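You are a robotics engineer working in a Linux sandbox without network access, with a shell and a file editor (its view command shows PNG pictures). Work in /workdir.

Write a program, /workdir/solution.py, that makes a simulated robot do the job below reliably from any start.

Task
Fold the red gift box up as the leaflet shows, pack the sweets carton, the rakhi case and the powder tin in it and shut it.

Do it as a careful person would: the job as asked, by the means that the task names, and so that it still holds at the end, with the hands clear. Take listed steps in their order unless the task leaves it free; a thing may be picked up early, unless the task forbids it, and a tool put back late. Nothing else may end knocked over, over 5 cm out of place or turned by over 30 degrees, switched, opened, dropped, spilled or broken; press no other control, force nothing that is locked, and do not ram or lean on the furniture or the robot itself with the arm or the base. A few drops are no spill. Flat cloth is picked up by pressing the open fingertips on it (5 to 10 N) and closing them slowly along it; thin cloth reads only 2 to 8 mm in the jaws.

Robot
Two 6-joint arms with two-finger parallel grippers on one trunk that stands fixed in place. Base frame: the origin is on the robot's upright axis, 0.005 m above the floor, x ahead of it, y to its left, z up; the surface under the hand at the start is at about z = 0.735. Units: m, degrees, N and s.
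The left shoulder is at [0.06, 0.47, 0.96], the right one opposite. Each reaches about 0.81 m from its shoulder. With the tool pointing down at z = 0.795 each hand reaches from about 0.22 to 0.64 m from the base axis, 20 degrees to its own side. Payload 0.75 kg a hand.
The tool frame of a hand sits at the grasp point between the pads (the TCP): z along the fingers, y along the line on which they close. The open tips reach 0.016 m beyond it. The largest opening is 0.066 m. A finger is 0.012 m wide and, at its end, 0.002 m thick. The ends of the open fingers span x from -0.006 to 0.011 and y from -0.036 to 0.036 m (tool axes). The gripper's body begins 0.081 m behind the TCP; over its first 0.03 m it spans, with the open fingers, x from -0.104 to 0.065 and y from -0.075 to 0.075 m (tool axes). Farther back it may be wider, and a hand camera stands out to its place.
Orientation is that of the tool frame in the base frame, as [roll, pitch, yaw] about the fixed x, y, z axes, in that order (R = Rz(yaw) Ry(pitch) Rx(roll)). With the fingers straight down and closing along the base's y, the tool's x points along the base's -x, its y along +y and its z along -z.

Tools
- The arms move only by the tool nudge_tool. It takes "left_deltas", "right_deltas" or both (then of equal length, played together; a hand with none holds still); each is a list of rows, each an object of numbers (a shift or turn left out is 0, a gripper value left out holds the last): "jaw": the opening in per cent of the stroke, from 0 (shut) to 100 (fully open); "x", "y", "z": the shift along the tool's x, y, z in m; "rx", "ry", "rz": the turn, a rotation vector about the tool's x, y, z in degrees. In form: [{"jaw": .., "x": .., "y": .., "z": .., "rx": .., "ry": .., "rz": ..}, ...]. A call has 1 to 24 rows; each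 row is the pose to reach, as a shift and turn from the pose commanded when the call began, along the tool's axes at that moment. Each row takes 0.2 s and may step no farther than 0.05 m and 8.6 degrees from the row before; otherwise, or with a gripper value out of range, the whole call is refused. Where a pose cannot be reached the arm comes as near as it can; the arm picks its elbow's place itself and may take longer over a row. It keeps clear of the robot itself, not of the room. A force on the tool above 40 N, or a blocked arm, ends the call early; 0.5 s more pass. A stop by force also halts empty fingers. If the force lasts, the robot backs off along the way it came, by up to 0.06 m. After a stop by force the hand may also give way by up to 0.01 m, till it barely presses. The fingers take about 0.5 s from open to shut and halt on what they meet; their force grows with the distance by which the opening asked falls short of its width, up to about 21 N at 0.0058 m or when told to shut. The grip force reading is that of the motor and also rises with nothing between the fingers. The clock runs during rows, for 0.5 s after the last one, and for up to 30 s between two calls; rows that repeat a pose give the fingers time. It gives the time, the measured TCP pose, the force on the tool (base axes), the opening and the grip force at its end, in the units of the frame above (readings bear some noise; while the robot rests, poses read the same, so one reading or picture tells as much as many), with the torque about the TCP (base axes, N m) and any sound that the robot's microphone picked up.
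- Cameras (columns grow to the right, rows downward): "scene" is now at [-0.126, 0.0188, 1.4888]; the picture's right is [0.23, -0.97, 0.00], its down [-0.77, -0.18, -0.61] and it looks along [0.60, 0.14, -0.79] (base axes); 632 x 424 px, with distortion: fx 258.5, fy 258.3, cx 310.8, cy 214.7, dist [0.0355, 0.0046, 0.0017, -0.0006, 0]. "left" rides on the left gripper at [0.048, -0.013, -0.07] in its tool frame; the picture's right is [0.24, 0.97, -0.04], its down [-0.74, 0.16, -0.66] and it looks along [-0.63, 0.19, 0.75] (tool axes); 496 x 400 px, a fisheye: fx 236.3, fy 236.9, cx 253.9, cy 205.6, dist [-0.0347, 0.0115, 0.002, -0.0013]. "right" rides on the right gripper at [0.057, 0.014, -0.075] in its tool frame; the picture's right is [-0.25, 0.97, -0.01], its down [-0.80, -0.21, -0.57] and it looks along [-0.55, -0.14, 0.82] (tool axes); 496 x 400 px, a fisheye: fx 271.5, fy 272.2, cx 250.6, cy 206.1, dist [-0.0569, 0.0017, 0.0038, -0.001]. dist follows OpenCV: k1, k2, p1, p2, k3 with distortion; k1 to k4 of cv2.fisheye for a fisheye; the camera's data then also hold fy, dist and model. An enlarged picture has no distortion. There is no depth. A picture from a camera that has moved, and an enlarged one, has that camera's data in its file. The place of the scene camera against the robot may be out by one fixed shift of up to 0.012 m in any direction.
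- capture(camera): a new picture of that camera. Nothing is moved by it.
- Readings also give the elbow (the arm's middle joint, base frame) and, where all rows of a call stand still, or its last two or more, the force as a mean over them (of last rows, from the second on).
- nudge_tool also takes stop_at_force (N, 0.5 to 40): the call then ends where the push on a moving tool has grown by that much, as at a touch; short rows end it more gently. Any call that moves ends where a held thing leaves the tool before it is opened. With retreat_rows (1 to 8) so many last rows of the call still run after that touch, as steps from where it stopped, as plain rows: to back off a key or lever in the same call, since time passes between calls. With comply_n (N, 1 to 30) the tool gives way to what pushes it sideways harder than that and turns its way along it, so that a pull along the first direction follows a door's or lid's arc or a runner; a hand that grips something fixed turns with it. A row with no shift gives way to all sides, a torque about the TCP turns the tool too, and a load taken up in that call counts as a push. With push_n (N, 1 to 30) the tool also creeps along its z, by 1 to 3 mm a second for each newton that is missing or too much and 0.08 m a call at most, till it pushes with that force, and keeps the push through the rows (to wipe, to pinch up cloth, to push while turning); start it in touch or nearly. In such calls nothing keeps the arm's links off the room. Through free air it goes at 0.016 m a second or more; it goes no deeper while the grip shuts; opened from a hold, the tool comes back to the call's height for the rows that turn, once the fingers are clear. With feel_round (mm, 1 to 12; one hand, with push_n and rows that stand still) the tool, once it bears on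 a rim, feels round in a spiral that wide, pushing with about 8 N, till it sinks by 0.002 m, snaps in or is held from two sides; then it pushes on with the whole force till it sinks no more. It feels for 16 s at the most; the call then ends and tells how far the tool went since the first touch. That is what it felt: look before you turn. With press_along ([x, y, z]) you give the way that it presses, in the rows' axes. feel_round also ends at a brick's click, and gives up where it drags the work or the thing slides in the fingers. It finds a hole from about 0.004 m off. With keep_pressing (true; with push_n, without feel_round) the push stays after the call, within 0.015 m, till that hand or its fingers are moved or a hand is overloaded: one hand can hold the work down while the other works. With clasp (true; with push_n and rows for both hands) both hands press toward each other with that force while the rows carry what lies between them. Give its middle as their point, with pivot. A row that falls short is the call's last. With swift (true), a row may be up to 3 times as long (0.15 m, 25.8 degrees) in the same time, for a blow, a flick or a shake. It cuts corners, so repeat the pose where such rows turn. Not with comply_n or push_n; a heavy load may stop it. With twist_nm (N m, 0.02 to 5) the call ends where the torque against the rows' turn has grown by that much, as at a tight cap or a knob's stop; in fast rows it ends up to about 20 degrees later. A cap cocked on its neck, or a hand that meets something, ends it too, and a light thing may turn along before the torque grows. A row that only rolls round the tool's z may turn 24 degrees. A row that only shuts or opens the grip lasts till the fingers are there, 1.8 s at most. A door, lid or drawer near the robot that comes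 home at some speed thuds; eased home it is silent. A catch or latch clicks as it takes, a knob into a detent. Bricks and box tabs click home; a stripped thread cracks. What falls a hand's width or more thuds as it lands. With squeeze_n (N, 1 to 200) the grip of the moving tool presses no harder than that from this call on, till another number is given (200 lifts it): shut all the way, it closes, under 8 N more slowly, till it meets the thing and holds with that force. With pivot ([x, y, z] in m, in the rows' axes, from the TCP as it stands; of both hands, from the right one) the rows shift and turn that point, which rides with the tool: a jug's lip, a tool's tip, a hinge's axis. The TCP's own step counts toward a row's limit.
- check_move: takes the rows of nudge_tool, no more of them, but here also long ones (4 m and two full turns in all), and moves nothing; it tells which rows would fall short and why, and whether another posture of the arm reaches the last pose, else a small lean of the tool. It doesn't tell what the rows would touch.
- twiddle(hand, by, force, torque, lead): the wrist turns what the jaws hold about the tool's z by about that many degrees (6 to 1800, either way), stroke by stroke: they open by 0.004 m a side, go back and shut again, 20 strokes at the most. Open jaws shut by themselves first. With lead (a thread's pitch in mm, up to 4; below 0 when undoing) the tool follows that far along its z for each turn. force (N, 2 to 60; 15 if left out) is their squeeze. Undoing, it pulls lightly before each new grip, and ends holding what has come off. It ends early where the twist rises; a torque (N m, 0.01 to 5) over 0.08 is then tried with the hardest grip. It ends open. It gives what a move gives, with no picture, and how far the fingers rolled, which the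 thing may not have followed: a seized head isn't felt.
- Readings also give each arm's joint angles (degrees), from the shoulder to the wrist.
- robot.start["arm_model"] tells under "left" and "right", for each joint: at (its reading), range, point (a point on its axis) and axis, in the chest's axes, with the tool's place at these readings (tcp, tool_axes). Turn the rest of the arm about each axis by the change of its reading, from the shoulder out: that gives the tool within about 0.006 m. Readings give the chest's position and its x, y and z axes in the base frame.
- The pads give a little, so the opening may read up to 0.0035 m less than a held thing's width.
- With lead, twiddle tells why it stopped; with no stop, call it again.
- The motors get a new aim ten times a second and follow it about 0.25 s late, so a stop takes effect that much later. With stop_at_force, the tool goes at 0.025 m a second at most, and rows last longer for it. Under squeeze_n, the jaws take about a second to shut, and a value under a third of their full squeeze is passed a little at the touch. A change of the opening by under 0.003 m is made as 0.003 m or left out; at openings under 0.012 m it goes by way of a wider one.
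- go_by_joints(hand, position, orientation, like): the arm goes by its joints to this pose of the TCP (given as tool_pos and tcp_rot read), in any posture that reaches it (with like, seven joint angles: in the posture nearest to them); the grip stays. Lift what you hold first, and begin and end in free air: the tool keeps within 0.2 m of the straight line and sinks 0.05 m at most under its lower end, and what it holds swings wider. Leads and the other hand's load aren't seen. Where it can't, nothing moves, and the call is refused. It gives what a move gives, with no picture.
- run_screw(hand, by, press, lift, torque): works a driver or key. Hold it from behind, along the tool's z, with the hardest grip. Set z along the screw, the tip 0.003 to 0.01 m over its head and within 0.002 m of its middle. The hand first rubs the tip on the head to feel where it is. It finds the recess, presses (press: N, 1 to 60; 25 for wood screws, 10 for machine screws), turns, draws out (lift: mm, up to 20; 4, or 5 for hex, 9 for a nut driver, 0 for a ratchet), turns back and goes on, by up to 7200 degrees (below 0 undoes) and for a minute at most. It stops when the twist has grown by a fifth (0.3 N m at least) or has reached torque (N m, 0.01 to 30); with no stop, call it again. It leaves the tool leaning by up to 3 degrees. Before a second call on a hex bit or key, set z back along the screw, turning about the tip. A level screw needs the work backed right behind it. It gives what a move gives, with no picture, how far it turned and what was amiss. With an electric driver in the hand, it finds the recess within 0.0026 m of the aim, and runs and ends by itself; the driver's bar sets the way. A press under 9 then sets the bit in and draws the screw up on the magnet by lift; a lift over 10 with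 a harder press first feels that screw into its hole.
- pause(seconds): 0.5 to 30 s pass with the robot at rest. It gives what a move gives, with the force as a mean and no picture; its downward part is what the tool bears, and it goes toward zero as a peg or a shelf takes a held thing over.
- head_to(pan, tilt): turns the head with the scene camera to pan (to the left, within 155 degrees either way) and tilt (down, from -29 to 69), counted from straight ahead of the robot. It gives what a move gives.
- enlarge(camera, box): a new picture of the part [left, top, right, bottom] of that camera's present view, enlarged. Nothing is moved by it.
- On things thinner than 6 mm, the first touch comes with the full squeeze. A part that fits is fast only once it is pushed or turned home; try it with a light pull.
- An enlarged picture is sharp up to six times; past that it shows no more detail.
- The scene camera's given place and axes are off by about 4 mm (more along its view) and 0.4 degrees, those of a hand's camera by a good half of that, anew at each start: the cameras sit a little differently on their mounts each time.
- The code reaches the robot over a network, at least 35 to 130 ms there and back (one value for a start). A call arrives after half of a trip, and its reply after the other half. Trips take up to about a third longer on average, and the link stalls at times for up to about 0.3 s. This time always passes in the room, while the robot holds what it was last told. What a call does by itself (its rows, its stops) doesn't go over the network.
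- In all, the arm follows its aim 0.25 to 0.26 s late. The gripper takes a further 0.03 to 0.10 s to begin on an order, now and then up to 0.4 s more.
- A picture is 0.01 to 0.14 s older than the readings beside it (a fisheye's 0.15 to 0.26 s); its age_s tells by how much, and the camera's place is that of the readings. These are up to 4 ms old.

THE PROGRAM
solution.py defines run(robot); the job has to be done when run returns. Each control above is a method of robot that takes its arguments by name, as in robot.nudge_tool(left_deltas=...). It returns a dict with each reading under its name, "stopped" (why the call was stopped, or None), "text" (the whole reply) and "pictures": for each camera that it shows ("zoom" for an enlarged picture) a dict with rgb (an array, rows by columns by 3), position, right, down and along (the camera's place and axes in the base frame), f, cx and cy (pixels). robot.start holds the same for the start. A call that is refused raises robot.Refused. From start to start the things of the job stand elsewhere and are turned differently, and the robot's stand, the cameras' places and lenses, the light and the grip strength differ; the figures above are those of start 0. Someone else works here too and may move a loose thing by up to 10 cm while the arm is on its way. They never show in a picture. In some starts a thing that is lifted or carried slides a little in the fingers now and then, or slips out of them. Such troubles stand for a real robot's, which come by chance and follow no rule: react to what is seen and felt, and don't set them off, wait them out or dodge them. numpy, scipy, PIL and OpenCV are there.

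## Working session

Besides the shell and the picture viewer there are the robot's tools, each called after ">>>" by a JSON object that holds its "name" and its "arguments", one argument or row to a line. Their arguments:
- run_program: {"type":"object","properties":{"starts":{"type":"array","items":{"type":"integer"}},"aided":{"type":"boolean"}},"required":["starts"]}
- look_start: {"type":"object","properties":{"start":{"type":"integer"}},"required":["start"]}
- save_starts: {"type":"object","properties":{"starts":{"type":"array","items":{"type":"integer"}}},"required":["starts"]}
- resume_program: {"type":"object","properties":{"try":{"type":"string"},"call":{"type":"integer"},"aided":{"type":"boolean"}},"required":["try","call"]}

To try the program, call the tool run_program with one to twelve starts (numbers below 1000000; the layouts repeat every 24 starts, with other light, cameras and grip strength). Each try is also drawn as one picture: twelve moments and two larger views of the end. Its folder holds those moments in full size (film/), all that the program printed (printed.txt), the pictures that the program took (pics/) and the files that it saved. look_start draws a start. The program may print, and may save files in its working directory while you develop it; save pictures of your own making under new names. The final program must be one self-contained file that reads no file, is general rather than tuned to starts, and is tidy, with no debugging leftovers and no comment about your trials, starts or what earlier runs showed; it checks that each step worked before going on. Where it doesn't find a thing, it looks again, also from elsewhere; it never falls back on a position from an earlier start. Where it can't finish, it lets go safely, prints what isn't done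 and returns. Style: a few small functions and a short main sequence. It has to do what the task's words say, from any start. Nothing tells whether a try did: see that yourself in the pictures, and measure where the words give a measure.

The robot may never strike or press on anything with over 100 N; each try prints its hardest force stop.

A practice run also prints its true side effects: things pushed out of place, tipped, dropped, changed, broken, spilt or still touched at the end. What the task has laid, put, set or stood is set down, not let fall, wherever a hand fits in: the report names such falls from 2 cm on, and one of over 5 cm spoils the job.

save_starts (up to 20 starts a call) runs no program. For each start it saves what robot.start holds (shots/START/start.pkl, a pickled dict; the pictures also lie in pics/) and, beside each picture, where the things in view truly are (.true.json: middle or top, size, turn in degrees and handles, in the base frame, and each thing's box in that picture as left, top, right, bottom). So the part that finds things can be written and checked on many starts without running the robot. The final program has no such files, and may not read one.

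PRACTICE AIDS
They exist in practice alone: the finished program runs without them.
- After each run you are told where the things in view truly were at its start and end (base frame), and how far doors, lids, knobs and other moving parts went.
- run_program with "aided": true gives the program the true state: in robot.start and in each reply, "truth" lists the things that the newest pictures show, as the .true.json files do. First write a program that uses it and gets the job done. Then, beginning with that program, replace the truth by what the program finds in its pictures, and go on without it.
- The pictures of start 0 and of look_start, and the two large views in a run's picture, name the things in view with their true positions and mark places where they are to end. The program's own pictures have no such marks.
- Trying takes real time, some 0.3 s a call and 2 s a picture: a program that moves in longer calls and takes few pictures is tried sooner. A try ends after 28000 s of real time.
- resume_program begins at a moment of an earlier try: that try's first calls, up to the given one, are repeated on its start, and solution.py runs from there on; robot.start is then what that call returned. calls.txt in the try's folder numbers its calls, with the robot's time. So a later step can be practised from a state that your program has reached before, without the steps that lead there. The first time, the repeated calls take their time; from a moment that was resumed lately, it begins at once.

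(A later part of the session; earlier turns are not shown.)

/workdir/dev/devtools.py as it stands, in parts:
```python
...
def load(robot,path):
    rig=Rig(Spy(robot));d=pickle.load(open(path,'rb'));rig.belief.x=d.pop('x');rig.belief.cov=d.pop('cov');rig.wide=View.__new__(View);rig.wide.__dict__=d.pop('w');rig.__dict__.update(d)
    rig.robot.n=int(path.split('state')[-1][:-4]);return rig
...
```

```bash
cd /workdir && cat src/a_geom.py src/b_vision.py
```

```text
"""Fold the red gift box, pack three gifts in it and shut it.

Lengths are in millimetres and angles in degrees, except where the robot is called.
Box frame: origin on the table under the middle of the box's floor, y toward the front wall, z up.
A hand's pose is that of the point between its fingertips.
"""
import re

import cv2
import numpy as np
from numpy.linalg import inv, norm
from scipy.spatial.transform import Rotation

# ---------------------------------------------------------------- geometry

X, Y, Z = np.eye(3)
DOWN = np.diag([-1.0, 1.0, -1.0])


def rot(vector):
    return cv2.Rodrigues(np.radians(np.asarray(vector, float)))[0]


def rotvec(R):
    return Rotation.from_matrix(R[:3, :3]).as_rotvec(degrees=True)


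def pose(p=(0, 0, 0), R=np.eye(3)):
    T = np.eye(4)
    T[:3, :3], T[:3, 3] = R, p
    return T


def offset(six):
    return pose(six[:3], rot(six[3:]))


def about(point, vector):
    R = rot(vector)
    return pose(point - R @ point, R)


def apply(T, points):
    return np.asarray(points, float) @ T[:3, :3].T + T[:3, 3]


def unit(v):
    return v / (norm(v, axis=-1, keepdims=True) + 1e-12)


def blend(A, B, t):
    return pose(A[:3, 3] + t * (B - A)[:3, 3], A[:3, :3] @ rot(t * rotvec(A[:3, :3].T @ B[:3, :3])))


def wrap(angle, period=360):
    return (angle + period / 2) % period - period / 2


# ---------------------------------------------------------------- the arms

HANDS = ("left", "right")
SHOULDER = {"left": np.array([60.0, 470, 960]), "right": np.array([60.0, -470, 960])}
UPPER_ARM, FOREARM, ELBOW_BEND = 305.9, 300.0, 11.23
WRIST_TO_TIP, TCP_TO_TIP = np.array([2.6, 0, 215.7]), np.array([2.6, 0, 16.0])


def chain(hand, q):
    """Fingertip pose, elbow, wrist and joint axes at the joint angles q."""
    waist = rot(Z * q[0])
    elbow = SHOULDER[hand] + UPPER_ARM * waist @ rot(Y * (q[1] + ELBOW_BEND))[:, 2]
    forearm = waist @ rot(Y * (q[1] + q[2])) @ rot(Z * q[3])
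    wrist = elbow + FOREARM * forearm[:, 2]
    R = forearm @ rot(Y * q[4]) @ rot(Z * q[5])
    axes = np.array([Z, waist[:, 1], waist[:, 1], forearm[:, 2], forearm[:, 1], R[:, 2]])
    return pose(wrist + R @ WRIST_TO_TIP, R), elbow, wrist, axes


def joints(hand, T):
    """Joint angles for a fingertip pose, elbow up and wrist bent down; the arm stretches toward one too far off."""
    d = T[:3, 3] - T[:3, :3] @ WRIST_TO_TIP - SHOULDER[hand]
    reach = min(norm(d), UPPER_ARM + FOREARM - 0.01)
    waist, slope = np.degrees([np.arctan2(d[1], d[0]), np.arccos(d[2] / norm(d))])
    upper, fore = (np.degrees(np.arccos((a * a + reach * reach - b * b) / (2 * a * reach)))
                   for a, b in ((UPPER_ARM, FOREARM), (FOREARM, UPPER_ARM)))
    M = (rot(Z * waist) @ rot(Y * (slope + fore))).T @ T[:3, :3]
    wrist = np.degrees([np.arctan2(M[1, 2], M[0, 2]), np.arccos(min(M[2, 2], 1)), np.arctan2(M[2, 1], -M[2, 0])])
    return np.array([waist, slope - upper - ELBOW_BEND, upper + fore + ELBOW_BEND, *wrist])


def sag_and_friction(hand, q, push=(0, 0, 0)):
    """How far each joint gives under the arm's weight and the fingertips' push, and how far it trails its command."""
    T, elbow, wrist, axes = chain(hand, q)
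    gripper = 0.1 * T[:3, 2] + 0.007 * T[:3, 0]
    forearm = gripper + 1.75e-3 * (wrist - elbow)
    arm = forearm + 3.04e-3 * (elbow - SHOULDER[hand])
    load = (np.cross(Z, [arm, arm, forearm, gripper, gripper, gripper]) * axes).sum(1)
    torque = np.cross(axes, T[:3, 3] - np.array([SHOULDER[hand]] * 2 + [elbow] + [wrist] * 3)) @ push / 1000
    sag = load * [0, 1.02, 0.98, 4.18, 1.58, 0] - torque * [0.25, 0.19, 0.2, 0.45, 0.45, 1.0]
    return sag, [0.12, 0.19, 0.42, 0.12, 0.17, 0.13] + abs(sag) * [0, 0.59, 0, 0.39, 0, 0]


def hand_balls(opening):
    """Balls (x, y, z, radius) that fill a hand, in the axes of its fingertips."""
    finger = [(0, 0.7 * r, -2.7 * r, r) for r in (2, 3, 4.5)]
    finger += [(s * x, y, z, r) for s in (-1, 1) for x, y, z, r in
               ((4, 1, -3, 1.7), (5, 2, -8, 2.7), (6, 4, -15, 4), (7, 6, -23, 5.5), (9, 8.5, -33, 7.5),
                (11, 12, -46, 10), (16, 14.5, -61, 12), (16, 16, -77, 13))]
    balls = [(x, s * (y + opening / 2), z, r) for s in (-1, 1) for x, y, z, r in finger]
    balls += [(0, y, -108, 26) for y in (-58, -30, 0, 30, 58)]
    balls += [(0, 0, z, 38) for z in (-145, -180, -215)]
    return np.array(balls + [(50, 0, -95, 25), (-85, 0, -137, 34), (-50, 0, -143, 22)], float)


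# ---------------------------------------------------------------- the box

CARD = 1.5


def box_panels():
    """name: (parent, outline in the flat blank); an outline's first edge is the crease to its parent."""
    def strip(y0, y1, w0, w1):
        return [(-w0, y0), (w0, y0), (w1, y1), (-w1, y1)]

    panels = {"floor": (None, strip(-74.5, 74.5, 91, 91)),
              "front": ("floor", strip(74.5, 126.5, 91, 91)),
              "rim": ("front", strip(126.5, 131.4, 88.6, 88.6)),
              "inner": ("rim", strip(131.4, 182.3, 88.6, 85.9)),
              "back": ("floor", strip(-74.5, -126.5, 91, 91)),
              "lid": ("back", strip(-126.5, -269, 87.3, 87.3)),
              "flap": ("lid", strip(-269, -313.3, 83.2, 71.5))}
    for side, s in (("far", 1), ("near", -1)):
        for name, parent, outline in (
                ("side", "floor", [(91, -72.3), (91, 72.3), (142.9, 72.3), (142.9, -72.3)]),
                ("front ear", side + " side", [(92.5, 72.3), (141.5, 72.3), (141.5, 112), (131.4, 132.2), (92.5, 132.2)]),
                ("back ear", side + " side", [(92.5, -72.3), (141.5, -72.3), (141.5, -109.2), (131.6, -129.1), (92.5, -129.1)]),
                ("wing", "lid", [(87.3, -264), (87.3, -129.5), (97, -133), (106.4, -139.4), (120.6, -157.5), (132.4, -181),
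                                 (132.4, -246.5)])):
            panels[f"{side} {name}"] = (parent, [(s * x, y) for x, y in outline])
    return {name: (parent, anticlockwise(np.c_[outline, [CARD / 2] * len(outline)]))
            for name, (parent, outline) in panels.items()}


def anticlockwise(corners):
    turning = np.cross(corners[1] - corners[0], corners[2] - corners[1])[2]
    return corners if turning > 0 else np.roll(corners[::-1], 2, axis=0)


PANELS = box_panels()
CREASES = list(PANELS)[1:]


def panel_frames(box, angles):
    """For each panel, the motion that takes it from the flat blank to its place."""
    frames = {"floor": box}
    for name in CREASES:
        parent, corners = PANELS[name]
        frames[name] = frames[parent] @ about(corners[0], unit(corners[1] - corners[0]) * angles.get(name, 0))
    return frames


def edge_points(step=4.0):
    """Points along all panels' edges: place, direction and number of the panel."""
    rows = [(*(a + unit(b - a) * t), *unit(b - a), k)
            for k, (_, corners) in enumerate(PANELS.values())
            for a, b in zip(corners, np.roll(corners, -1, axis=0)) for t in np.arange(3, norm(b - a) - 2, step)]
    rows = np.array(rows)
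    return rows[:, :3], rows[:, 3:6], rows[:, 6].astype(int)


EDGE_AT, EDGE_ALONG, EDGE_PANEL = edge_points()


def cast(frames, origin, rays):
    """Distance to the first panel along each ray and that panel's number (-1 for none)."""
    depth, hit = np.full(len(rays), np.inf), np.full(len(rays), -1)
    for k, (name, (_, corners)) in enumerate(PANELS.items()):
        back = inv(frames[name])
        o, d = apply(back, origin), rays @ back[:3, :3].T
        t = (CARD / 2 - o[2]) / (d[:, 2] + 1e-12)
        inward = np.cross(Z, unit(np.roll(corners, -1, axis=0) - corners))
        inside = ((o + t[:, None] * d) @ inward.T > (corners * inward).sum(1) - 0.8).all(1)
        first = inside & (t > 0) & (t < depth)
        depth[first], hit[first] = t[first], k
    return depth, hit


# ---------------------------------------------------------------- seeing

DECK_EDGE, DECK_TOP = 186.0, 833.0


class View:
    """A picture with its camera and the arms' readings."""

    def __init__(self, camera, picture, q, openings):
        self.camera, self.data, self.q, self.openings = camera, picture, dict(q), dict(openings)
        self.rgb = cv2.GaussianBlur(picture["rgb"].astype(np.float32), (0, 0), 0.7)
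        u, _, vt = np.linalg.svd(np.array([picture["right"], picture["down"], picture["along"]]).T)
        self.mount = pose(1000 * np.array(picture["position"]), u @ vt)
        if camera in HANDS:
            self.mount = inv(chain(camera, q[camera])[0]) @ self.mount

    def pixels(self, points):
        """Where points, given in the camera's axes, show."""
        x, y, z = np.moveaxis(points, -1, 0)
        model, k = self.data.get("model"), self.data.get("dist")
        if model == "fisheye":
            r = np.hypot(x, y) + 1e-9
            t = np.minimum(np.arctan2(r, z), 1.6)
            s = t * (1 + k[0] * t ** 2 + k[1] * t ** 4 + k[2] * t ** 6 + k[3] * t ** 8) / r
            a, b = x * s, y * s
        else:
            a, b = x / np.maximum(z, 1e-3), y / np.maximum(z, 1e-3)
            if model:
                r = a * a + b * b
                s = 1 + k[0] * r + k[1] * r * r + k[4] * r ** 3
                a, b = a * s + 2 * k[2] * a * b + k[3] * (r + 2 * a * a), b * s + k[2] * (r + 2 * b * b) + 2 * k[3] * a * b
        return np.stack([self.data["f"] * a + self.data["cx"], self.data.get("fy", self.data["f"]) * b + self.data["cy"]], -1)

    def colours(self, pixels):
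        return cv2.remap(self.rgb, pixels.astype(np.float32), None, cv2.INTER_LINEAR)


def redness(rgb):
    return (rgb[..., 0] - rgb[..., 1]) / (rgb[..., 0] + rgb[..., 1] + 10)


BOX, FOLDS = slice(0, 6), slice(6, 20)
ERRORS = {"scene": slice(20, 26), "left": slice(26, 44), "right": slice(44, 62)}


def box_pose(x):
    return pose(x[:3], rot(Z * x[5]) @ rot([x[3], x[4], 0]))


def true_tip(x, hand, q):
    errors = x[ERRORS[hand]]
    return arm_base(x, hand) @ chain(hand, q + errors[12:])[0]


def arm_base(x, hand):
    return pose(SHOULDER[hand]) @ offset(x[ERRORS[hand]][6:12]) @ pose(-SHOULDER[hand])


def camera_pose(x, view):
    T = view.mount @ offset(x[ERRORS[view.camera]][:6])
    return true_tip(x, view.camera, view.q[view.camera]) @ T if view.camera in HANDS else T


def arm_balls(x, hand, q, opening):
    T, elbow, wrist, _ = chain(hand, q + x[ERRORS[hand]][12:])
    balls = hand_balls(opening)
    links = np.r_[np.linspace(wrist, elbow, 9)[1:], np.linspace(elbow, SHOULDER[hand], 7)[1:], [SHOULDER[hand] - 90 * Z]]
    return apply(arm_base(x, hand), np.r_[apply(T, balls[:, :3]), links]), np.r_[balls[:, 3], [36] * 5, [55] * 3, [45] * 6, 100]


def edges_in_space(x):
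    frames = panel_frames(box_pose(x), dict(zip(CREASES, x[FOLDS])))
    T = np.array(list(frames.values()))[EDGE_PANEL]
    return np.einsum("nij,nj->ni", T[:, :3, :3], EDGE_AT) + T[:, :3, 3], T[:, :3, :3], frames


def unhidden(x, view, points):
    """Which points the robot itself doesn't hide from a camera."""
    camera = camera_pose(x, view)
    eye = camera[:3, 3]
    rays, depth = unit(points - eye), norm(points - eye, axis=1)
    free = rays @ camera[:3, 2] > 0.55
    for hand in HANDS:
        centres, radii = arm_balls(x, hand, view.q[hand], view.openings[hand])
        along, distance = rays @ (centres - eye).T, norm(centres - eye, axis=1)
        radii = radii + 1 + 0.012 * distance
        free &= ~((distance ** 2 - along ** 2 < radii ** 2) & (along > 0) & (along < depth[:, None]) & (distance > 1.3 * radii)).any(1)
    if view.camera == "scene":
        free &= eye[0] + rays[:, 0] * (DECK_TOP - eye[2]) / rays[:, 2] > DECK_EDGE + 8
    return free


def edge_motion(x, view, free):
    """Pixels of all edge points and how they move with the free parts of the state."""
    points, back = edges_in_space(x)[0], inv(camera_pose(x, view))
    pixels = view.pixels(apply(back, points))
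    J = np.zeros((len(points), 2, len(x)))
    for i in np.r_[BOX, FOLDS, ERRORS[view.camera]]:
        if free[i]:
            moved = x + 0.01 * (np.arange(len(x)) == i)
            seen = apply(back, edges_in_space(moved)[0]) if i < FOLDS.stop else apply(inv(camera_pose(moved, view)), points)
            J[:, :, i] = (view.pixels(seen) - pixels) / 0.01
    return J


def visible_edges(x, view):
    """Edge points that should show: number, pixel, outward normal, and whether no card lies behind them."""
    points, axes, frames = edges_in_space(x)
    camera = camera_pose(x, view)
    eye, back = camera[:3, 3], inv(camera)
    rays, depth = unit(points - eye), norm(points - eye, axis=1)
    along, face = np.einsum("nij,nj->ni", axes, EDGE_ALONG), axes[:, :, 2]
    out = unit(np.cross(along, rays)) * np.sign((rays * face).sum(1))[:, None]
    aside = out * (1.2 + 2.5 * depth / view.data["f"])[:, None]
    behind_depth, behind = cast(frames, eye, unit(points + aside - eye))
    faces = np.array([T[:3, 2] for T in frames.values()])
    distinct = (behind < 0) | (abs((faces[behind] * face).sum(1)) < 0.85) & (behind_depth > depth - 15)
    index = np.flatnonzero(distinct & (cast(frames, eye, rays)[0] > depth - 4) & unhidden(x, view, points))
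    points = (points + face * CARD / 2 * np.sign((out * face).sum(1))[:, None])[index]
    pixels = view.pixels(apply(back, points))
    normal = unit(view.pixels(apply(back, points + 0.1 * along[index])) - pixels)[:, ::-1] * [1, -1]
    normal *= np.sign(((view.pixels(apply(back, points + 0.1 * out[index])) - pixels) * normal).sum(1))[:, None]
    inside = ((pixels > 3) & (pixels < np.array(view.rgb.shape[1::-1]) - 4)).all(1)
    return index[inside], pixels[inside], normal[inside], behind[index][inside] < 0


def edge_strength(view, pixels, normal, outline, reach):
    """How much each place along the normals looks like an edge of the card; 1 is just enough."""
    steps = np.arange(-reach - 3, reach + 3.01, 0.5)
    rgb = view.colours(pixels[:, None] + normal[:, None] * steps[:, None])
    red, light = redness(rgb), np.log(rgb.sum(2) + 30)
    against_table = (red[:, 4:-8] - red[:, 8:-4]) / 0.05
    against_card = abs(light[:, 4:-8] - light[:, 8:-4]) / 0.06 * (red[:, 12:] > 0.2)
    strength = np.where(outline[:, None], against_table, against_card)
    return steps[6:-6], strength * (red[:, 3:-9] > 0.2) * (rgb[:, 12:].max(2) > 25)


def find_edges(x, view, reach):
    """Edge points found within reach pixels of their expected place: number, normal and distance."""
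    index, pixels, normal, outline = visible_edges(x, view)
    if not len(index):
        return index, normal, np.zeros(0), index
    steps, strength = edge_strength(view, pixels, normal, outline, reach)
    peak = (strength[:, 1:-1] >= strength[:, :-2]) & (strength[:, 1:-1] >= strength[:, 2:]) & (strength[:, 1:-1] > 1)
    k = (peak * np.minimum(strength, 3 + 0.1 * strength)[:, 1:-1] / (1 + (steps[1:-1] / reach) ** 2)).argmax(1) + 1
    a, b, c = (strength[np.arange(len(k)), k + i] for i in (-1, 0, 1))
    found = peak.any(1)
    return index[found], normal[found], (steps[k] + 0.25 * (a - c) / np.minimum(a - 2 * b + c, -1e-6))[found], index


class Belief:
    """Mean and covariance of the box's pose, its creases' angles and the errors of the cameras and the arms."""

    def __init__(self):
        arm = [2, 2, 2, 0.25, 0.25, 0.25, 3, 3, 3, 0.4, 0.4, 0.4, 0.4, 0.6, 0.6, 2, 2, 3]
        self.x = np.zeros(62)
        self.cov = np.diag(np.square([30, 30, 10, 0.01, 0.01, 5] + [0.01] * 14 + [7, 7, 8, 0.4, 0.4, 0.4] + arm + arm))

    @property
    def box(self):
        return box_pose(self.x)

    @property
    def angles(self):
        return dict(zip(CREASES, self.x[FOLDS]))

    def expect(self, name, angle, spread):
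        i = FOLDS.start + CREASES.index(name)
        self.x[i], self.cov[i], self.cov[:, i] = angle, 0, 0
        self.cov[i, i] = spread ** 2

    def loosen(self, shift, turn, hands=()):
        self.cov[[0, 1, 5], [0, 1, 5]] += np.square([shift, shift, turn])
        for hand in hands:
            i = np.r_[ERRORS[hand]][6:]
            self.cov[i, i] += np.square([0.3] * 3 + [0.02] * 3 + [0.05, 0.05, 0.05, 0.15, 0.15, 0.15])

    def fit(self, views, reaches, start=None):
        """The state that best explains the views, its covariance, and the share of expected edges that were found."""
        x = (self.x if start is None else start).copy()
        prior, free = inv(self.cov), np.diag(self.cov) > 0.011 ** 2
        motions = [edge_motion(x, view, free) for view in views]
        for reach in reaches:
            found = [find_edges(x, view, reach) for view in views]
            J = np.concatenate([np.einsum("nk,nkp->np", f[1], motion[f[0]]) for f, motion in zip(found, motions)])
            miss, step = np.concatenate([f[2] for f in found]), np.zeros(len(x))
            for scale in np.maximum(0.5, reach * np.array([0.6, 0.4, 0.25, 0.15, 0.15])):
                weight = 1 / (1 + ((miss - J @ step) / scale) ** 2) ** 2 / (3 * scale) ** 2
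                information = prior + J.T @ (J * weight[:, None])
                step = np.linalg.solve(information, prior @ (self.x - x) + J.T @ (weight * miss))
            x += step
            if abs(step).max() > 3:
                motions = [edge_motion(x, view, free) for view in views]
        return x, inv(information), (abs(miss - J @ step) < 1.2).sum() / (sum(len(f[3]) for f in found) + 5)
```

```bash
cd /workdir && cat src/c_motion.py src/d_fold.py
```

```text
# ---------------------------------------------------------------- moving

class Failed(Exception):
    """A step did not work."""


class Rig:
    """The robot, with its arms' sag, friction and calibration errors made up for."""

    def __init__(self, robot):
        self.robot, self.reply, self.belief = robot, robot.start, Belief()
        self.command = {hand: self.reading(hand) for hand in HANDS}
        self.aim = {hand: self.q(hand) for hand in HANDS}
        self.heading = {hand: np.zeros(6) for hand in HANDS}
        self.push = {hand: np.zeros(3) for hand in HANDS}
        self.bias = {hand: np.zeros(6) for hand in HANDS}
        self.heard, self.slipped = "", False

    def reading(self, hand):
        R = Rotation.from_euler("xyz", self.reply[hand + "_tcp_rot"], degrees=True).as_matrix()
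        return pose(1000 * np.array(self.reply[hand + "_tool_pos"]), R) @ pose(TCP_TO_TIP)

    def q(self, hand):
        return joints(hand, self.reading(hand))

    def tip(self, hand):
        return true_tip(self.belief.x, hand, self.q(hand))

    def aimed(self, hand):
        return true_tip(self.belief.x, hand, self.aim[hand])

    def opening(self, hand):
        return 1000 * self.reply[hand + "_grip_width"]

    def solve(self, hand, T):
        return joints(hand, inv(arm_base(self.belief.x, hand)) @ T) - self.belief.x[ERRORS[hand]][12:]

    def view(self, camera, window=None):
        reply = self.robot.enlarge(camera=camera, box=window) if window else self.robot.capture(camera=camera)
        picture = reply["pictures"]["zoom" if window else camera]
        return View(camera, picture, {h: self.q(h) for h in HANDS}, {h: self.opening(h) for h in HANDS})

    def overview(self, middle=(0, -55, 25), half=64):
        """An enlarged picture from the head, centred on a point of the box frame."""
        u, v = self.wide.pixels(apply(inv(camera_pose(self.belief.x, self.wide)) @ self.belief.box, middle))
        height, width = self.wide.rgb.shape[:2]
        u, v = int(np.clip(u, 1.5 * half, width - 1.5 * half)), int(np.clip(v, half, height - half))
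        return self.view("scene", [u - 3 * half // 2, v - half, u + 3 * half // 2, v + half])

    def look(self, *cameras, shift=4, turn=2):
        """Update the belief from new pictures; returns the share of the box's expected edges that they show."""
        belief = self.belief
        views = [self.overview() if camera == "scene" else self.view(camera) for camera in cameras]
        belief.loosen(shift, turn, [hand for hand in HANDS if hand in cameras])
        start = belief.fit(views[:1], (30, 15, 8, 4))[0] if len(views) > 1 else None
        belief.x, belief.cov, share = belief.fit(views, (24, 16, 10, 5, 3, 2), start)
        return share

    def balls(self, hand, T, opening):
        return arm_balls(self.belief.x, hand, self.solve(hand, T), opening)

    def margins(self, hand, T, opening=66, others=None):
        """The margins that a pose leaves to the joints' ends, the robot's body, the table and some balls."""
        q = self.solve(hand, T)
        centres, radii = (part[:-7] for part in self.balls(hand, T, opening))
        deck = np.c_[centres[:, 0] - DECK_EDGE, centres[:, 2] - DECK_TOP]
        margins = {"reach": (q[2] - 32) * 1.5, "shoulder": (68 - q[1]) * 5, "elbow": (170 - q[2]) * 3,
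                   "wrist": min(q[4] - 14, 122 - q[4]) * 2, "roll": 168 - abs(q[[3, 5]]).max(),
                   "deck": (norm(np.maximum(deck, 0), axis=1) + np.minimum(deck.max(1), 0) - radii).min(),
                   "table": (centres[:, 2] - radii)[radii > 20].min() - self.belief.x[2] - 25}
        if others:
            margins["arm"] = (norm(centres[:, None] - others[0], axis=2) - radii[:, None] - others[1]).min() - 8
        self.why = min(margins, key=margins.get)
        return np.array(list(margins.values()))

    def room(self, *arguments):
        return self.margins(*arguments).min()

    def roomiest(self, hand, options, poses, opening=66, others=None):
        """Of some options, the one whose poses leave the most room; the first one of those that leave plenty."""
        def shortfall(option):
            least = np.min([self.margins(hand, T, opening, others) for T in poses(option)], axis=0)
            return norm(np.minimum(least - 25, 0), 3)

        return min(options, key=shortfall)

    def wait(self, seconds):
        self.reply = self.robot.pause(seconds=seconds)

    def rise(self, hand, height, **options):
        T = self.aimed(hand)
        T[2, 3] = max(T[2, 3], self.belief.x[2] + height)
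        self.move(hand, [T], **options)

    def command_for(self, hand, q, push, heading):
        """The pose to command so that the joints, coming with a heading, rest at q while the fingertips push."""
        sag, friction = sag_and_friction(hand, q, push)
        return chain(hand, q - sag + friction * heading + self.bias[hand])[0]

    def move(self, hand, path, step=25.0, jaw=None, push=(0, 0, 0), rest=0, **options):
        """Take the fingertips through poses in rows of at most step, then push with a force.

        jaw is the opening to take at once, or a list of openings to pass through, one for each pose."""
        poses, jaws = [self.aimed(hand)], [self.opening(hand)]
        for T, opening in zip(path, jaw if np.ndim(jaw) else [0] * len(path)):
            start = poses[-1]
            n = max(norm((T - start)[:3, 3]) / step, norm(rotvec(inv(start) @ T)) / min(7, 1.2 * step),
                    abs(self.solve(hand, T) - self.solve(hand, start)).max() / 10)
            shares = np.linspace(0, 1, int(n - 1e-6) + 2)[1:]
            poses += [blend(start, T, t) for t in shares]
            jaws += list(jaws[-1] + shares * (opening - jaws[-1]))
        rows = [(self.command[hand], None)]
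        stages = [(T, opening if np.ndim(jaw) else jaw, self.push[hand] if norm(push) else push)
                  for T, opening in zip(poses[1:], jaws[1:])]
        for T, opening, force in stages + [(*stages[-1][:2], push)] * (not np.allclose(stages[-1][2], push)):
            before, q = (self.aim[hand], self.push[hand]), self.solve(hand, T)
            strain = sag_and_friction(hand, q, before[1])[0] - sag_and_friction(hand, q, force)[0]
            heading = np.clip(self.heading[hand] + (q - before[0] + strain) / 0.06, -1, 1)
            if step < 10 and norm((self.command_for(hand, *before, heading) - rows[-1][0])[:3, 3]) > 4:
                rows.append((self.command_for(hand, *before, heading), None))
            rows.append((self.command_for(hand, q, force, heading), opening))
            self.aim[hand], self.push[hand], self.heading[hand] = q, np.array(force, float), heading
        self.send(hand, rows + rows[-1:] * rest, options)

    def travel(self, hand, T, **options):
        """Go through free air in a straight line, turning the way that the joints allow."""
        start, q = self.aimed(hand), self.solve(hand, T)
        shares = np.linspace(0, 1, int(abs(q - self.aim[hand]).max() / 30) + 2)[1:]
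        turns = [true_tip(self.belief.x, hand, self.aim[hand] + t * (q - self.aim[hand]))[:3, :3] for t in shares]
        self.move(hand, [pose((start + t * (T - start))[:3, 3], R) for t, R in zip(shares, turns)], step=40, **options)

    def settle(self, hand, within=0.7):
        """In free air, correct the command until the fingertips are where they should be."""
        goal = self.aimed(hand)
        for _ in range(3):
            if norm((self.tip(hand) - goal)[:3, 3]) < within:
                break
            friction = sag_and_friction(hand, self.q(hand))[1]
            lead = self.aim[hand] - self.q(hand) + friction * self.heading[hand]
            self.heading[hand] = np.clip(lead / friction, -1, 1)
            self.bias[hand] += lead - friction * self.heading[hand]
            self.aim[hand] = self.q(hand)
            self.move(hand, [goal], step=9)

    def send(self, hand, commands, options):
        rows = []
        for (A, _), (B, jaw) in zip(commands, commands[1:]):
            n = int(max(norm((B - A)[:3, 3]) / 46, norm(rotvec(inv(A) @ B)) / 8.3)) + 1
            rows += [(blend(A, B, (i + 1) / n), jaw) for i in range(n)]
        while rows:
            origin, deltas = inv(self.command[hand] @ pose(-TCP_TO_TIP)), []
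            for T, jaw in rows[:24]:
                D = origin @ T @ pose(-TCP_TO_TIP)
                if norm(rotvec(D)) > 100:
                    break
                deltas.append(dict(zip(("x", "y", "z", "rx", "ry", "rz"), map(float, [*D[:3, 3] / 1000, *rotvec(D)]))))
                if jaw is not None:
                    deltas[-1]["jaw"] = float(np.clip(jaw / 0.66, 0, 100))
            self.reply = self.robot.nudge_tool(**{hand + "_deltas": deltas}, **options)
            why = self.reply["stopped"]
            if why and "left the tool" in why:
                self.command[hand], self.slipped = self.reading(hand), True
                row = re.search(r"row (\d+)", why)
                rest = rows[int(row[1]) - 1 if row else len(deltas) - 1:]
                return self.send(hand, [(self.command[hand], None)] + rest, options)
            if why:
                self.command[hand], self.aim[hand], self.push[hand] = self.reading(hand), self.q(hand), np.zeros(3)
                raise Failed(why)
            if "out of reach" in self.reply["text"]:
                self.aim[hand], self.push[hand] = self.q(hand), np.zeros(3)
                self.command[hand] = self.command_for(hand, self.aim[hand], self.push[hand], self.heading[hand])
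                raise Failed(f"the {hand} arm fell short")
            self.command[hand], rows = rows[len(deltas) - 1][0], rows[len(deltas):]

    def swing(self, hand, T):
        """Go through free air by the joints."""
        tcp = T @ pose(-TCP_TO_TIP)
        self.reply = self.robot.go_by_joints(hand=hand, position=(tcp[:3, 3] / 1000).tolist(),
                                             orientation=Rotation.from_matrix(T[:3, :3]).as_euler("xyz", degrees=True).tolist())
        self.command[hand], self.aim[hand] = T, self.q(hand)


def attitude(azimuth, tilt, roll=0):
    """Fingers pointing down, leaning by tilt so that they point toward an azimuth, rolled about their length."""
    return rot(Z * azimuth) @ rot(-Y * tilt) @ rot(Z * roll) @ DOWN


def bearing(v):
    return np.degrees(np.arctan2(v[1], v[0]))


PARK = {"left": pose([290, 400, 1000], DOWN), "right": pose([250, -600, 1020], attitude(-20, 0))}



# ---------------------------------------------------------------- folding

SET = 0.6
DWELL = 7


def crease_frame(belief, name, flat=False):
    """Origin on a crease, across from the middle of the panel's end; y away from the parent, z out of its inner face."""
    parent, corners = PANELS[name]
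    along = unit(corners[1] - corners[0])
    end = corners[np.cross(along, corners - corners[0]) @ Z > depth(name) - 1].mean(0)
    frame = pose(corners[0] + along * ((end - corners[0]) @ along), np.c_[along, np.cross(Z, along), Z])
    return panel_frames(belief.box, {} if flat else belief.angles)[parent] @ frame


def depth(name):
    corners = PANELS[name][1]
    return (np.cross(unit(corners[1] - corners[0]), corners - corners[0]) @ Z).max()


def astride(frame, point, opening, tilt=0, flip=0):
    """Jaws across a frame's x axis with the inner fingertip on a point (the outer one for a negative opening)."""
    return frame @ pose(point, rot(X * tilt)) @ pose(Y * opening / 2, rot(Z * 180 * flip) @ DOWN)


def lift_edge(rig, name, enough=24, lean=40):
    """Pinch between a flat panel's edge and its parent's face and rock the hand, until the panel stays part way up."""
    hand, down, belief = "right", -22 * Z, rig.belief
    creases = ["rim", name] if name == "inner" else [name]
    width = depth(name)

    def at(tilt, opening, height=0, way=None):
        return astride(crease_frame(belief, name, flat=True), (0, -7, CARD / 2 + height), opening, tilt, flip if way is None else way)

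    def span(angle):
        return 7 + width * np.cos(np.radians(angle + 5))

    flip = rig.roomiest(hand, (0, 1), lambda way: [at(tilt, 66, 0, way) for tilt in (0, lean / 2, lean)])
    rig.rise(hand, 75)
    rig.travel(hand, at(0, 66, 75), jaw=66)
    for _ in range(7):
        rig.move(hand, [at(0, 66, 45)], jaw=66, rest=1)
        rig.look("scene", hand)
        angle = max(0, sum(belief.angles[crease] for crease in creases))
        if angle > enough:
            return
        wide, tight = min(66, span(angle) + 6), span(angle)
        rig.move(hand, [at(-1.9, wide, 12)], jaw=wide)
        rig.move(hand, [at(-1.9, wide, 5)], step=5)
        rig.settle(hand)
        rig.move(hand, [at(-1.9, wide)], step=3, push=down)
        rig.move(hand, [at(-1.9, tight)], step=3, push=down, jaw=span(angle + 20) - 7, squeeze_n=7, rest=4);log(fing(rig))
        rig.move(hand, [at(14, tight)], step=1.5, push=down)
        rig.move(hand, [at(lean, span(angle + 12) - 2)], step=3, push=down);log(fing(rig))
        rig.wait(4)
        rig.move(hand, [at(lean, wide)], step=3, push=down, jaw=[wide])
        rig.move(hand, [at(lean, wide, 25)])
        for crease in creases:
            belief.expect(crease, (0.5 * angle + 15) / len(creases), 10)
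    raise Failed(f"the {name} doesn't come up")


def push_over(rig, name, peak):
    """Sweep a half raised panel past upright with the outer finger, and wait for the crease to take a set."""
    hand, width, frame, start = "right", depth(name), crease_frame(rig.belief, name), rig.belief.angles[name]

    def at(angle, radius, below, way=None):
        point = rot(X * angle) @ (Y * radius) - Z * below
        return astride(frame, point, -66, 0, flip if way is None else way)

    flip = rig.roomiest(hand, (0, 1), lambda way: [at(start, width, 15, way)])
    rig.rise(hand, 75)
    rig.travel(hand, at(start, width + 8, -50), jaw=66, squeeze_n=200)
    under = min(18, width * np.sin(np.radians(start)) - 3)
    rig.move(hand, [at(start, width + 8, under + 3)], step=15)
    path = [at(angle, width - 1, np.interp(angle, (start, 90), (under, 9))) for angle in np.linspace(start, 90, 7)]
    rig.move(hand, path + [at(angle, width - 9, 0) for angle in np.linspace(100, peak, 5)], step=9)
    rig.wait(DWELL);tr(rig,'peak',hand,name)
    rig.move(hand, [at(110, width - 9, 0), at(85, width - 7, 0), at(80, width + 30, 0)], step=15, rest=1)
    rig.belief.expect(name, SET * peak - 2, 6)
    rig.look(hand)


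def hold(rig, path, opening):
    """Press the flat inner wall down with the left hand, clear of a path of the right one."""
    hand, box = "left", rig.belief.box
    others = [np.concatenate(part) for part in zip(*[rig.balls("right", T, opening) for T in path])]
    if norm(rig.push[hand]) and rig.room(hand, rig.aimed(hand), 0, others) > 10:
        return
    options = [box @ pose((x, 168, CARD), attitude(azimuth, tilt, roll))
               for x in (0, 70, -70) for azimuth in (-70, -90, -50, -110, -30) for tilt in (25, 15, 33) for roll in (0, 90, -90)]
    T = rig.roomiest(hand, options, lambda T: [T], 0, others);log('hold',inv(box)@T[:,3],T[:3,2],rig.room(hand,T,0,others),rig.why)
    if rig.room(hand, T, 0, rig.balls("right", rig.aimed("right"), 66)) < rig.room(hand, T, 0):
        park(rig, "right")
    rig.rise(hand, 90)
    rig.travel(hand, pose(90 * Z) @ T, jaw=0, squeeze_n=200)
    rig.move(hand, [pose(12 * Z) @ T])
    rig.move(hand, [T], step=4, push=-12 * Z)


def park(rig, hand):
    rig.rise(hand, 150)
    rig.travel(hand, PARK[hand])


def slide(rig, name, goal):
    """Pinch an upright wall and slide the box to another pose."""
    hand, start = "right", rig.belief.box
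    wall = inv(start) @ crease_frame(rig.belief, name) @ pose(R=rot(X * (rig.belief.angles[name] - 90)))

    def at(box, height, way=None):
        return astride(box @ wall, Z * height, 0, 0, flip if way is None else way)

    flip = rig.roomiest(hand, (0, 1), lambda way: [at(start, 25, way), at(goal, 25, way)])
    rig.rise(hand, 80)
    rig.travel(hand, at(start, 80), jaw=40, squeeze_n=200)
    rig.move(hand, [at(start, 25)], step=15)
    rig.move(hand, [at(start, 25)], jaw=0)
    rig.move(hand, [at(start, 28), at(goal, 28), at(goal, 25)], step=12)
    rig.move(hand, [at(goal, 25)], jaw=40)
    rig.rise(hand, 100, rest=1)
    rig.belief.x[[0, 1, 5]] = *goal[:2, 3], bearing(goal[:3, 0])
    rig.belief.expect(name, rig.belief.angles[name], 3)
    rig.look("scene", hand, shift=8, turn=4)


def turn_ear(rig, name, peak):
    """Pinch an upright ear from above and roll the hand about its crease."""
    hand, start = "right", rig.belief.angles[name]
    side, end = np.sign(PANELS[name][1][2, :2])

    def at(angle, height=0, way=None):
        ear = panel_frames(rig.belief.box, {PANELS[name][0]: 90, name: angle})[name]
        grip = pose((side * (122 + height), end * 118, CARD / 2), np.c_[side * Y, -Z, -side * X])
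        lean, roll = way or flip
        return ear @ grip @ pose(R=rot(Y * lean * side * end) @ rot(Z * roll))

    sweep = np.linspace(start, peak, 15)
    flip = rig.roomiest(hand, [(lean, roll) for lean in (20, 0) for roll in (0, 180)], lambda way: [at(angle, 45, way) for angle in sweep], 0);log(name,flip,[round(rig.room(hand,at(a),0)) for a in sweep])
    hold(rig, [at(angle, height) for angle in sweep for height in (0, 45)], 20)
    rig.rise(hand, 75)
    rig.travel(hand, at(start, 45), jaw=30, rest=1)
    rig.look("scene", hand)
    rig.move(hand, [at(start)], step=15)
    rig.move(hand, [at(start)], jaw=0, squeeze_n=8, rest=3)
    rig.move(hand, [at(angle) for angle in sweep], step=10)
    rig.wait(DWELL);tr(rig,'peak',hand,name,'side')
    rig.move(hand, [at(angle) for angle in np.linspace(peak, SET * peak, 8)], step=10)
    rig.move(hand, [at(SET * peak)], jaw=20, rest=1)
    rig.rise(hand, 80, rest=1)
    rig.belief.expect(name, SET * peak, 8)
    rig.belief.expect(PANELS[name][0], rig.belief.angles[PANELS[name][0]], 3)
    rig.look("scene", hand)
```

```bash
cd /workdir && cat dev/devtools.py dev/e3.py dev/fake.py dev/e1.py; cat mk lg
```

```text
import pickle,time
np.set_printoptions(precision=1,suppress=True,linewidth=200)
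TN={'front wall':'front','wall top':'rim','inner wall':'inner','back wall':'back','lid':'lid','lid flap':'flap'}
for a,b in(('left','far'),('right','near')):
    for c,d in(('side','side'),('front ear','front ear'),('back ear','back ear'),('lid wing','wing')): TN[a+' '+c]=b+' '+d
def log(*a):
    with open('log.txt','a') as f: print(*a,file=f)
def truth_of(r):
    A={TN[t['name'][13:]]:t['now'] for t in r.get('truth',[]) if t['name'][13:] in TN}
    b=[t for t in r.get('truth',[]) if t['name']=='red gift box']
    return A,(b and (b[0]['centre'],float(wrap(b[0]['yaw']+180)),b[0]['tilt']))
def overlay(x,v):
    im=np.ascontiguousarray(v.data['rgb'][...,::-1]);i,px,n,o=visible_edges(x,v)
    for p,k in zip(px,o): im[int(round(p[1])),int(round(p[0]))]=(255,0,0) if k else (0,255,0)
    return im
class Spy:
    def __init__(s,r): s.r=r;s.start=r.start;s.Refused=r.Refused;s.last=r.start;s.n=0
    def __getattr__(s,k):
        def f(**a):
            s.n+=1;s.last=r=getattr(s.r,k)(**a)
            for l in r['text'].split('\n'):
                if any(w in l for w in('sound','heard','click','thud','short','stopp','microph')): log('  !!',s.n,l)
            return r
        return f
def zoom(rig,half=48,at=(0,-40,20)):
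    v=rig.wide;u=v.pixels(apply(inv(camera_pose(rig.belief.x,v))@rig.belief.box,at))
    return rig.view('scene',[int(u[0]-half*1.5),int(u[1]-half),int(u[0]+half*1.5),int(u[1]+half)])
def tell(rig,tag,pic=True,hand='right',**k):
    r=rig.reply
    if pic=='hand': rig.view(hand)
    elif pic: zoom(rig,**k)
    A,b=truth_of(rig.robot.last);Bi=inv(rig.belief.box)
    log(rig.robot.n,tag,'tip',(Bi@rig.tip(hand))[:3,3],'aim',(Bi@rig.aimed(hand))[:3,3],'jaw %.1f q4 %.0f'%(rig.opening(hand),rig.q(hand)[4]),{k:v for k,v in A.items() if abs(v)>.5},b)
def save(rig): 
    pickle.dump({k:v for k,v in rig.__dict__.items() if k not in('robot','belief','wide')}|{'x':rig.belief.x,'cov':rig.belief.cov,'w':rig.wide.__dict__},open('state%d.pkl'%rig.robot.n,'wb'));log('saved at call',rig.robot.n)
def load(robot,path):
    rig=Rig(Spy(robot));d=pickle.load(open(path,'rb'));rig.belief.x=d.pop('x');rig.belief.cov=d.pop('cov');rig.wide=View.__new__(View);rig.wide.__dict__=d.pop('w');rig.__dict__.update(d)
    rig.robot.n=int(path.split('state')[-1][:-4]);return rig
def fing(rig,h='right'):
    T=inv(rig.belief.box)@rig.tip(h);j=rig.opening(h);p=apply(T,[(0,j/2,0),(0,-j/2,0)])
    return '%s %s w%.1f F%.1f %s'%(p[0],p[1],j,rig.reply[h+'_grasp_force'],np.round(rig.reply[h+'_force']).astype(int))
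def sync(rig,tag,*cams):
    A={};b=None;V=[]
    for c in cams:
        V.append(zoom(rig,60,(0,-40,50)) if c=='scene' else rig.view(c));a,bb=truth_of(rig.robot.last);A.update(a);b=bb or b
    bel=rig.belief
    for k,v in A.items(): bel.expect(k,v,3)
    if b: bel.x[:2]=np.array(b[0][:2])*1000+[-4.3,-3];bel.x[5]=b[1]
    bel.loosen(3,1);bel.x,bel.cov,s=bel.fit(V,(15,8,4,3,2))
    log(rig.robot.n,tag,'share %.2f'%s,{k:(v,round(float(bel.angles[k]))) for k,v in A.items() if abs(v)>1.5},b,bel.x[[0,1,5]])
def tr(rig,tag,cam,*names):
    zoom(rig,60,(0,-40,50)) if cam=='scene' else rig.view(cam)
    A,b=truth_of(rig.robot.last);log(rig.robot.n,tag,{k:v for k,v in A.items() if any(n in k for n in names)},b)

_look,_view=Rig.look,Rig.view
SEEN=[]
def view2(rig,*a):
    v=_view(rig,*a);d=dict(v.__dict__);d.pop('rgb');SEEN.append((d,truth_of(rig.robot.last)));VIEWS.append(v);return v
def look2(rig,*cams,**k):
    SEEN.clear();VIEWS.clear();bel=rig.belief;x,cov=bel.x.copy(),bel.cov.copy();t=time.process_time();s=_look(rig,*cams,**k)
    pickle.dump(dict(x=x,cov=cov,seen=SEEN,k=k,cams=cams,out=bel.x),open('look%03d.pkl'%rig.robot.n,'wb'))
    A={};b=None
    for d,(a,bb) in SEEN: A.update(a);b=bb or b
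    log('   look',rig.robot.n,'%.2f'%s,bel.x[[0,1,5]],b and (b[0][:2],b[1]),' '.join('%s %.0f/%s'%(n,v,A.get(n,'?')) for n,v in bel.angles.items() if abs(v)>2 or abs(A.get(n,0))>2),'%.1fs'%(time.process_time()-t))
    if AID:
        bad=[n for n in A if abs(A[n]-bel.angles[n])>8]
        off=b and (norm(np.array(b[0][:2])*1000+OFF-bel.x[:2])>5 or abs(wrap(b[1]-bel.x[5]))>2.5)
        if bad or off:
            for n in A:
                if n in bad or abs(A[n])>2: bel.expect(n,A[n],2)
            if off: bel.x[:2]=np.array(b[0][:2])*1000+OFF;bel.x[5]=b[1]
            bel.loosen(3,1);bel.x,bel.cov,s=bel.fit(VIEWS,(15,8,4,3,2));log('     FIX',bad,off,'%.2f'%s,bel.x[[0,1,5]])
    return s
AID,OFF,VIEWS=True,np.array([-4.3,-3]),[]
Rig.look,Rig.view=look2,view2
def run(robot):
    rig=load(robot,'/workdir/runs/031_start0/state268.pkl');h='right';B=rig.belief.box;N=('front','rim','inner','side');down=-16*Z
    def pin(t,w,z=0,way=None): return astride(B,(0,8,CARD+z),w,t,flip if way is None else way)
    flip=rig.roomiest(h,(0,1),lambda way:[pin(t,50,0,way) for t in(20,35,50)]);log(flip)
    rig.rise(h,90);rig.travel(h,pin(30,0,90),jaw=0,squeeze_n=200);rig.move(h,[pin(30,0,12)]);rig.settle(h);rig.move(h,[pin(30,0)],step=4,push=down)
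    h='left'
    def at(y,z,w=20,lean=40): return astride(B,(0,y,z),-w,-lean,0)
    rig.travel(h,at(200,90),jaw=20);rig.move(h,[at(200,9)]);rig.settle(h,1.5)
    for p in((170,9),(135,12),(110,25),(93,42),(82,51)):
        rig.move(h,[at(*p)],step=9);tr(rig,p,'left',*N)
    rig.settle(h,1.5);rig.move(h,[at(77,50)],step=3);tr(rig,'up','left',*N);log(fing(rig,h));save(rig)
    rig.move(h,[at(77,32)],step=3,rest=1);tr(rig,'caged','left',*N);log(fing(rig,h));save(rig)
    h='right'
    for t,w in((46,15),(48,48),(35,50),(28,57),(26,66),(20,66)):
        rig.move(h,[pin(t,w)],step=4,jaw=[w],push=down,rest=1);tr(rig,(t,w),'left',*N);log(fing(rig,h))
    save(rig);rig.wait(6)
    rig.move(h,[pin(30,20)],step=4,jaw=[20],push=down);rig.move('left',[at(77,60,40),at(150,100,40)],jaw=40);tr(rig,'end','scene',*N);save(rig)
"""Dry run: a perfect robot without physics or pictures, to check reach and margins."""
import sys,os;os.chdir('/workdir/tmp');exec(open('/workdir/solution.py').read())
class Fake:
    class Refused(Exception): pass
    start=pickle.load(open('/workdir/shots/0/start.pkl','rb'))
log=print
def send(rig,hand,rows,options):
    T=chain(hand,rig.aim[hand])[0]@pose(-TCP_TO_TIP);r=rig.reply
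    r[hand+'_tool_pos']=T[:3,3]/1000;r[hand+'_tcp_rot']=Rotation.from_matrix(T[:3,:3]).as_euler('xyz',degrees=True)
    for _,j in rows:
        if j is not None: r[hand+'_grip_width']=j/1000
    o=HANDS[hand=='left'];m=[]
    for C,_ in rows[1:]:
        q=joints(hand,C);q=q+sag_and_friction(hand,q,rig.push[hand])[0]
        m.append((rig.room(hand,true_tip(rig.belief.x,hand,q),rig.opening(hand),rig.balls(o,rig.aimed(o),rig.opening(o))),rig.why))
    if min(m)[0]<5: print('  tight',hand,'%.0f %s'%min(m),'line',[f.name+str(f.lineno) for f in __import__('traceback').extract_stack()[-4:-2]],(inv(rig.belief.box)@rig.aimed(hand))[:3,3],rig.aim[hand])
    rig.command[hand]=rows[-1][0];rig.robot.n+=1;Fake.t=getattr(Fake,'t',0)+len(rows)*.2+.4
Rig.send=send;Rig.look=lambda *a,**k:1;Rig.wait=lambda r,s:setattr(Fake,'t',Fake.t+s);tr=tell=sync=save=lambda *a,**k:0
fing=lambda *a:''
_e=Belief.expect
Belief.expect=lambda b,n,a,s:_e(b,n,a+(10 if s==10 else 0),s)
Rig.view=lambda *a,**k:None
def swing(rig,hand,T): rig.command[hand]=T;rig.aim[hand]=joints(hand,T)
Rig.swing=swing
try: run(Fake())
except Failed as e: print('Failed',e)
print('time',Fake.t)
def calibrate(rig):
    bel=rig.belief
    views=[zoom(rig,60)];x,cov,s=bel.fit(views,(40,20,10,5,3));log('scene',s,x[:6])
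    for hand in HANDS[::-1]:
        az=bearing(bel.box[:3,3]-SHOULDER[hand])
        spots=[((0,-60,150),0,0,-45),((30,40,90),0,0,-130),((0,-30,70),80,30,-170),((20,-150,80),0,0,-20),((-30,-30,70),-90,30,150),((0,20,70),0,0,130),((0,-60,60),0,25,0)] if hand=='right' else \
              [((-20,100,150),0,20,40),((-30,100,90),0,15,130),((-30,80,70),50,35,10),((0,40,70),0,30,0),((-50,80,70),-50,35,-10),((-30,100,90),0,15,-120)]
        for p,a,t,r in spots:
            rig.move(hand,[pose(apply(bel.box,p),attitude(az+a,t,r))],step=40,rest=2,jaw=66)
            views.append(rig.view(hand));b2=Belief();b2.x,b2.cov=x,cov
            x,cov,s=b2.fit(views[-1:],(30,20,10,5,3));log(hand,s,x[:6],rig.q(hand),(rig.tip(hand)-rig.aimed(hand))[:3,3])
        rig.move(hand,[pose(apply(bel.box,(0,60,200)),attitude(az,10)),PARK[hand]],step=40)
    bel.x,bel.cov,s=bel.fit(views,(4,3,2),x);log(s,bel.x,np.sqrt(np.diag(bel.cov)))
    for i,v in enumerate(views): cv2.imwrite('ov%02d.png'%i,overlay(bel.x,v))
def run(robot):
    rig=Rig(Spy(robot))
    for h in HANDS: rig.swing(h,PARK[h])
    rig.wide=rig.view('scene');c,yaw,_=truth_of(rig.robot.last)[1]
    rig.belief.x[:3]=np.array(c)*1000;rig.belief.x[5]=yaw
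    calibrate(rig);save(rig)
    B=rig.belief.box
    for hand,p,R in(('left',(0,30),attitude(-60,35)),('right',(0,-100),DOWN)):
        rig.move(hand,[B@pose([*p,100],R),B@pose([*p,15],R)],jaw=0,step=40)
        for z in(8,5,3,1,-1,-3,-6,-10,-15,-20,5,15):
            rig.move(hand,[B@pose([*p,z],R)],step=3);tell(rig,z,False,hand);log('    ',rig.reply[hand+'_force'],(rig.q(hand)-rig.aim[hand]).round(2).tolist())
        rig.move(hand,[B@pose([*p,150],R),PARK[hand]],step=40)
#!/bin/bash
cat src/*.py dev/devtools.py "$@" > solution.py; python3 -c "import ast;ast.parse(open('/workdir/solution.py').read());exec(open('/workdir/solution.py').read())"
#!/bin/bash
d=$(ls -d runs/${1}*|tail -1); cat $d/log.txt | sed "s/'//g;s/front ear/fe/g;s/back ear/be/g;s/side/s/g;s/near /n/g;s/far /f/g;s/: / /g;s/  */ /g"
```

```bash
cd /workdir && ls runs | tail -8 && ls runs/034_start0 runs/034_start0/film | head -60 && ls tmp | head -80 && cat shots/0/pics/*scene*.true.json | python3 -c "
import json,sys
d=json.load(sys.stdin)
for t in d: print(t)
" | cut -c1-400
```

```text
027_start0
028_start0
029_start0
030_start0
031_start0
032_start0
033_start0
034_start0
runs/034_start0:
calls.txt
film
film.png
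log.txt
pics
printed.txt
solution.py
state286.pkl
state289.pkl
state301.pkl
state303.pkl

runs/034_start0/film:
00_441s.png
01_441s.png
02_441s.png
03_470s.png
04_470s.png
05_470s.png
06_470s.png
07_470s.png
08_470s.png
09_491s.png
10_491s.png
11_491s.png
a.png
ba.py
ba2.py
ba3.py
ba4.py
cal.pkl
cal.py
cal2.py
cal3.pkl
geo.py
id.py
id2.py
last.py
lay.py
m.png
m2.png
mont.py
sub.py
t.png
tip.py
time_s
things
```

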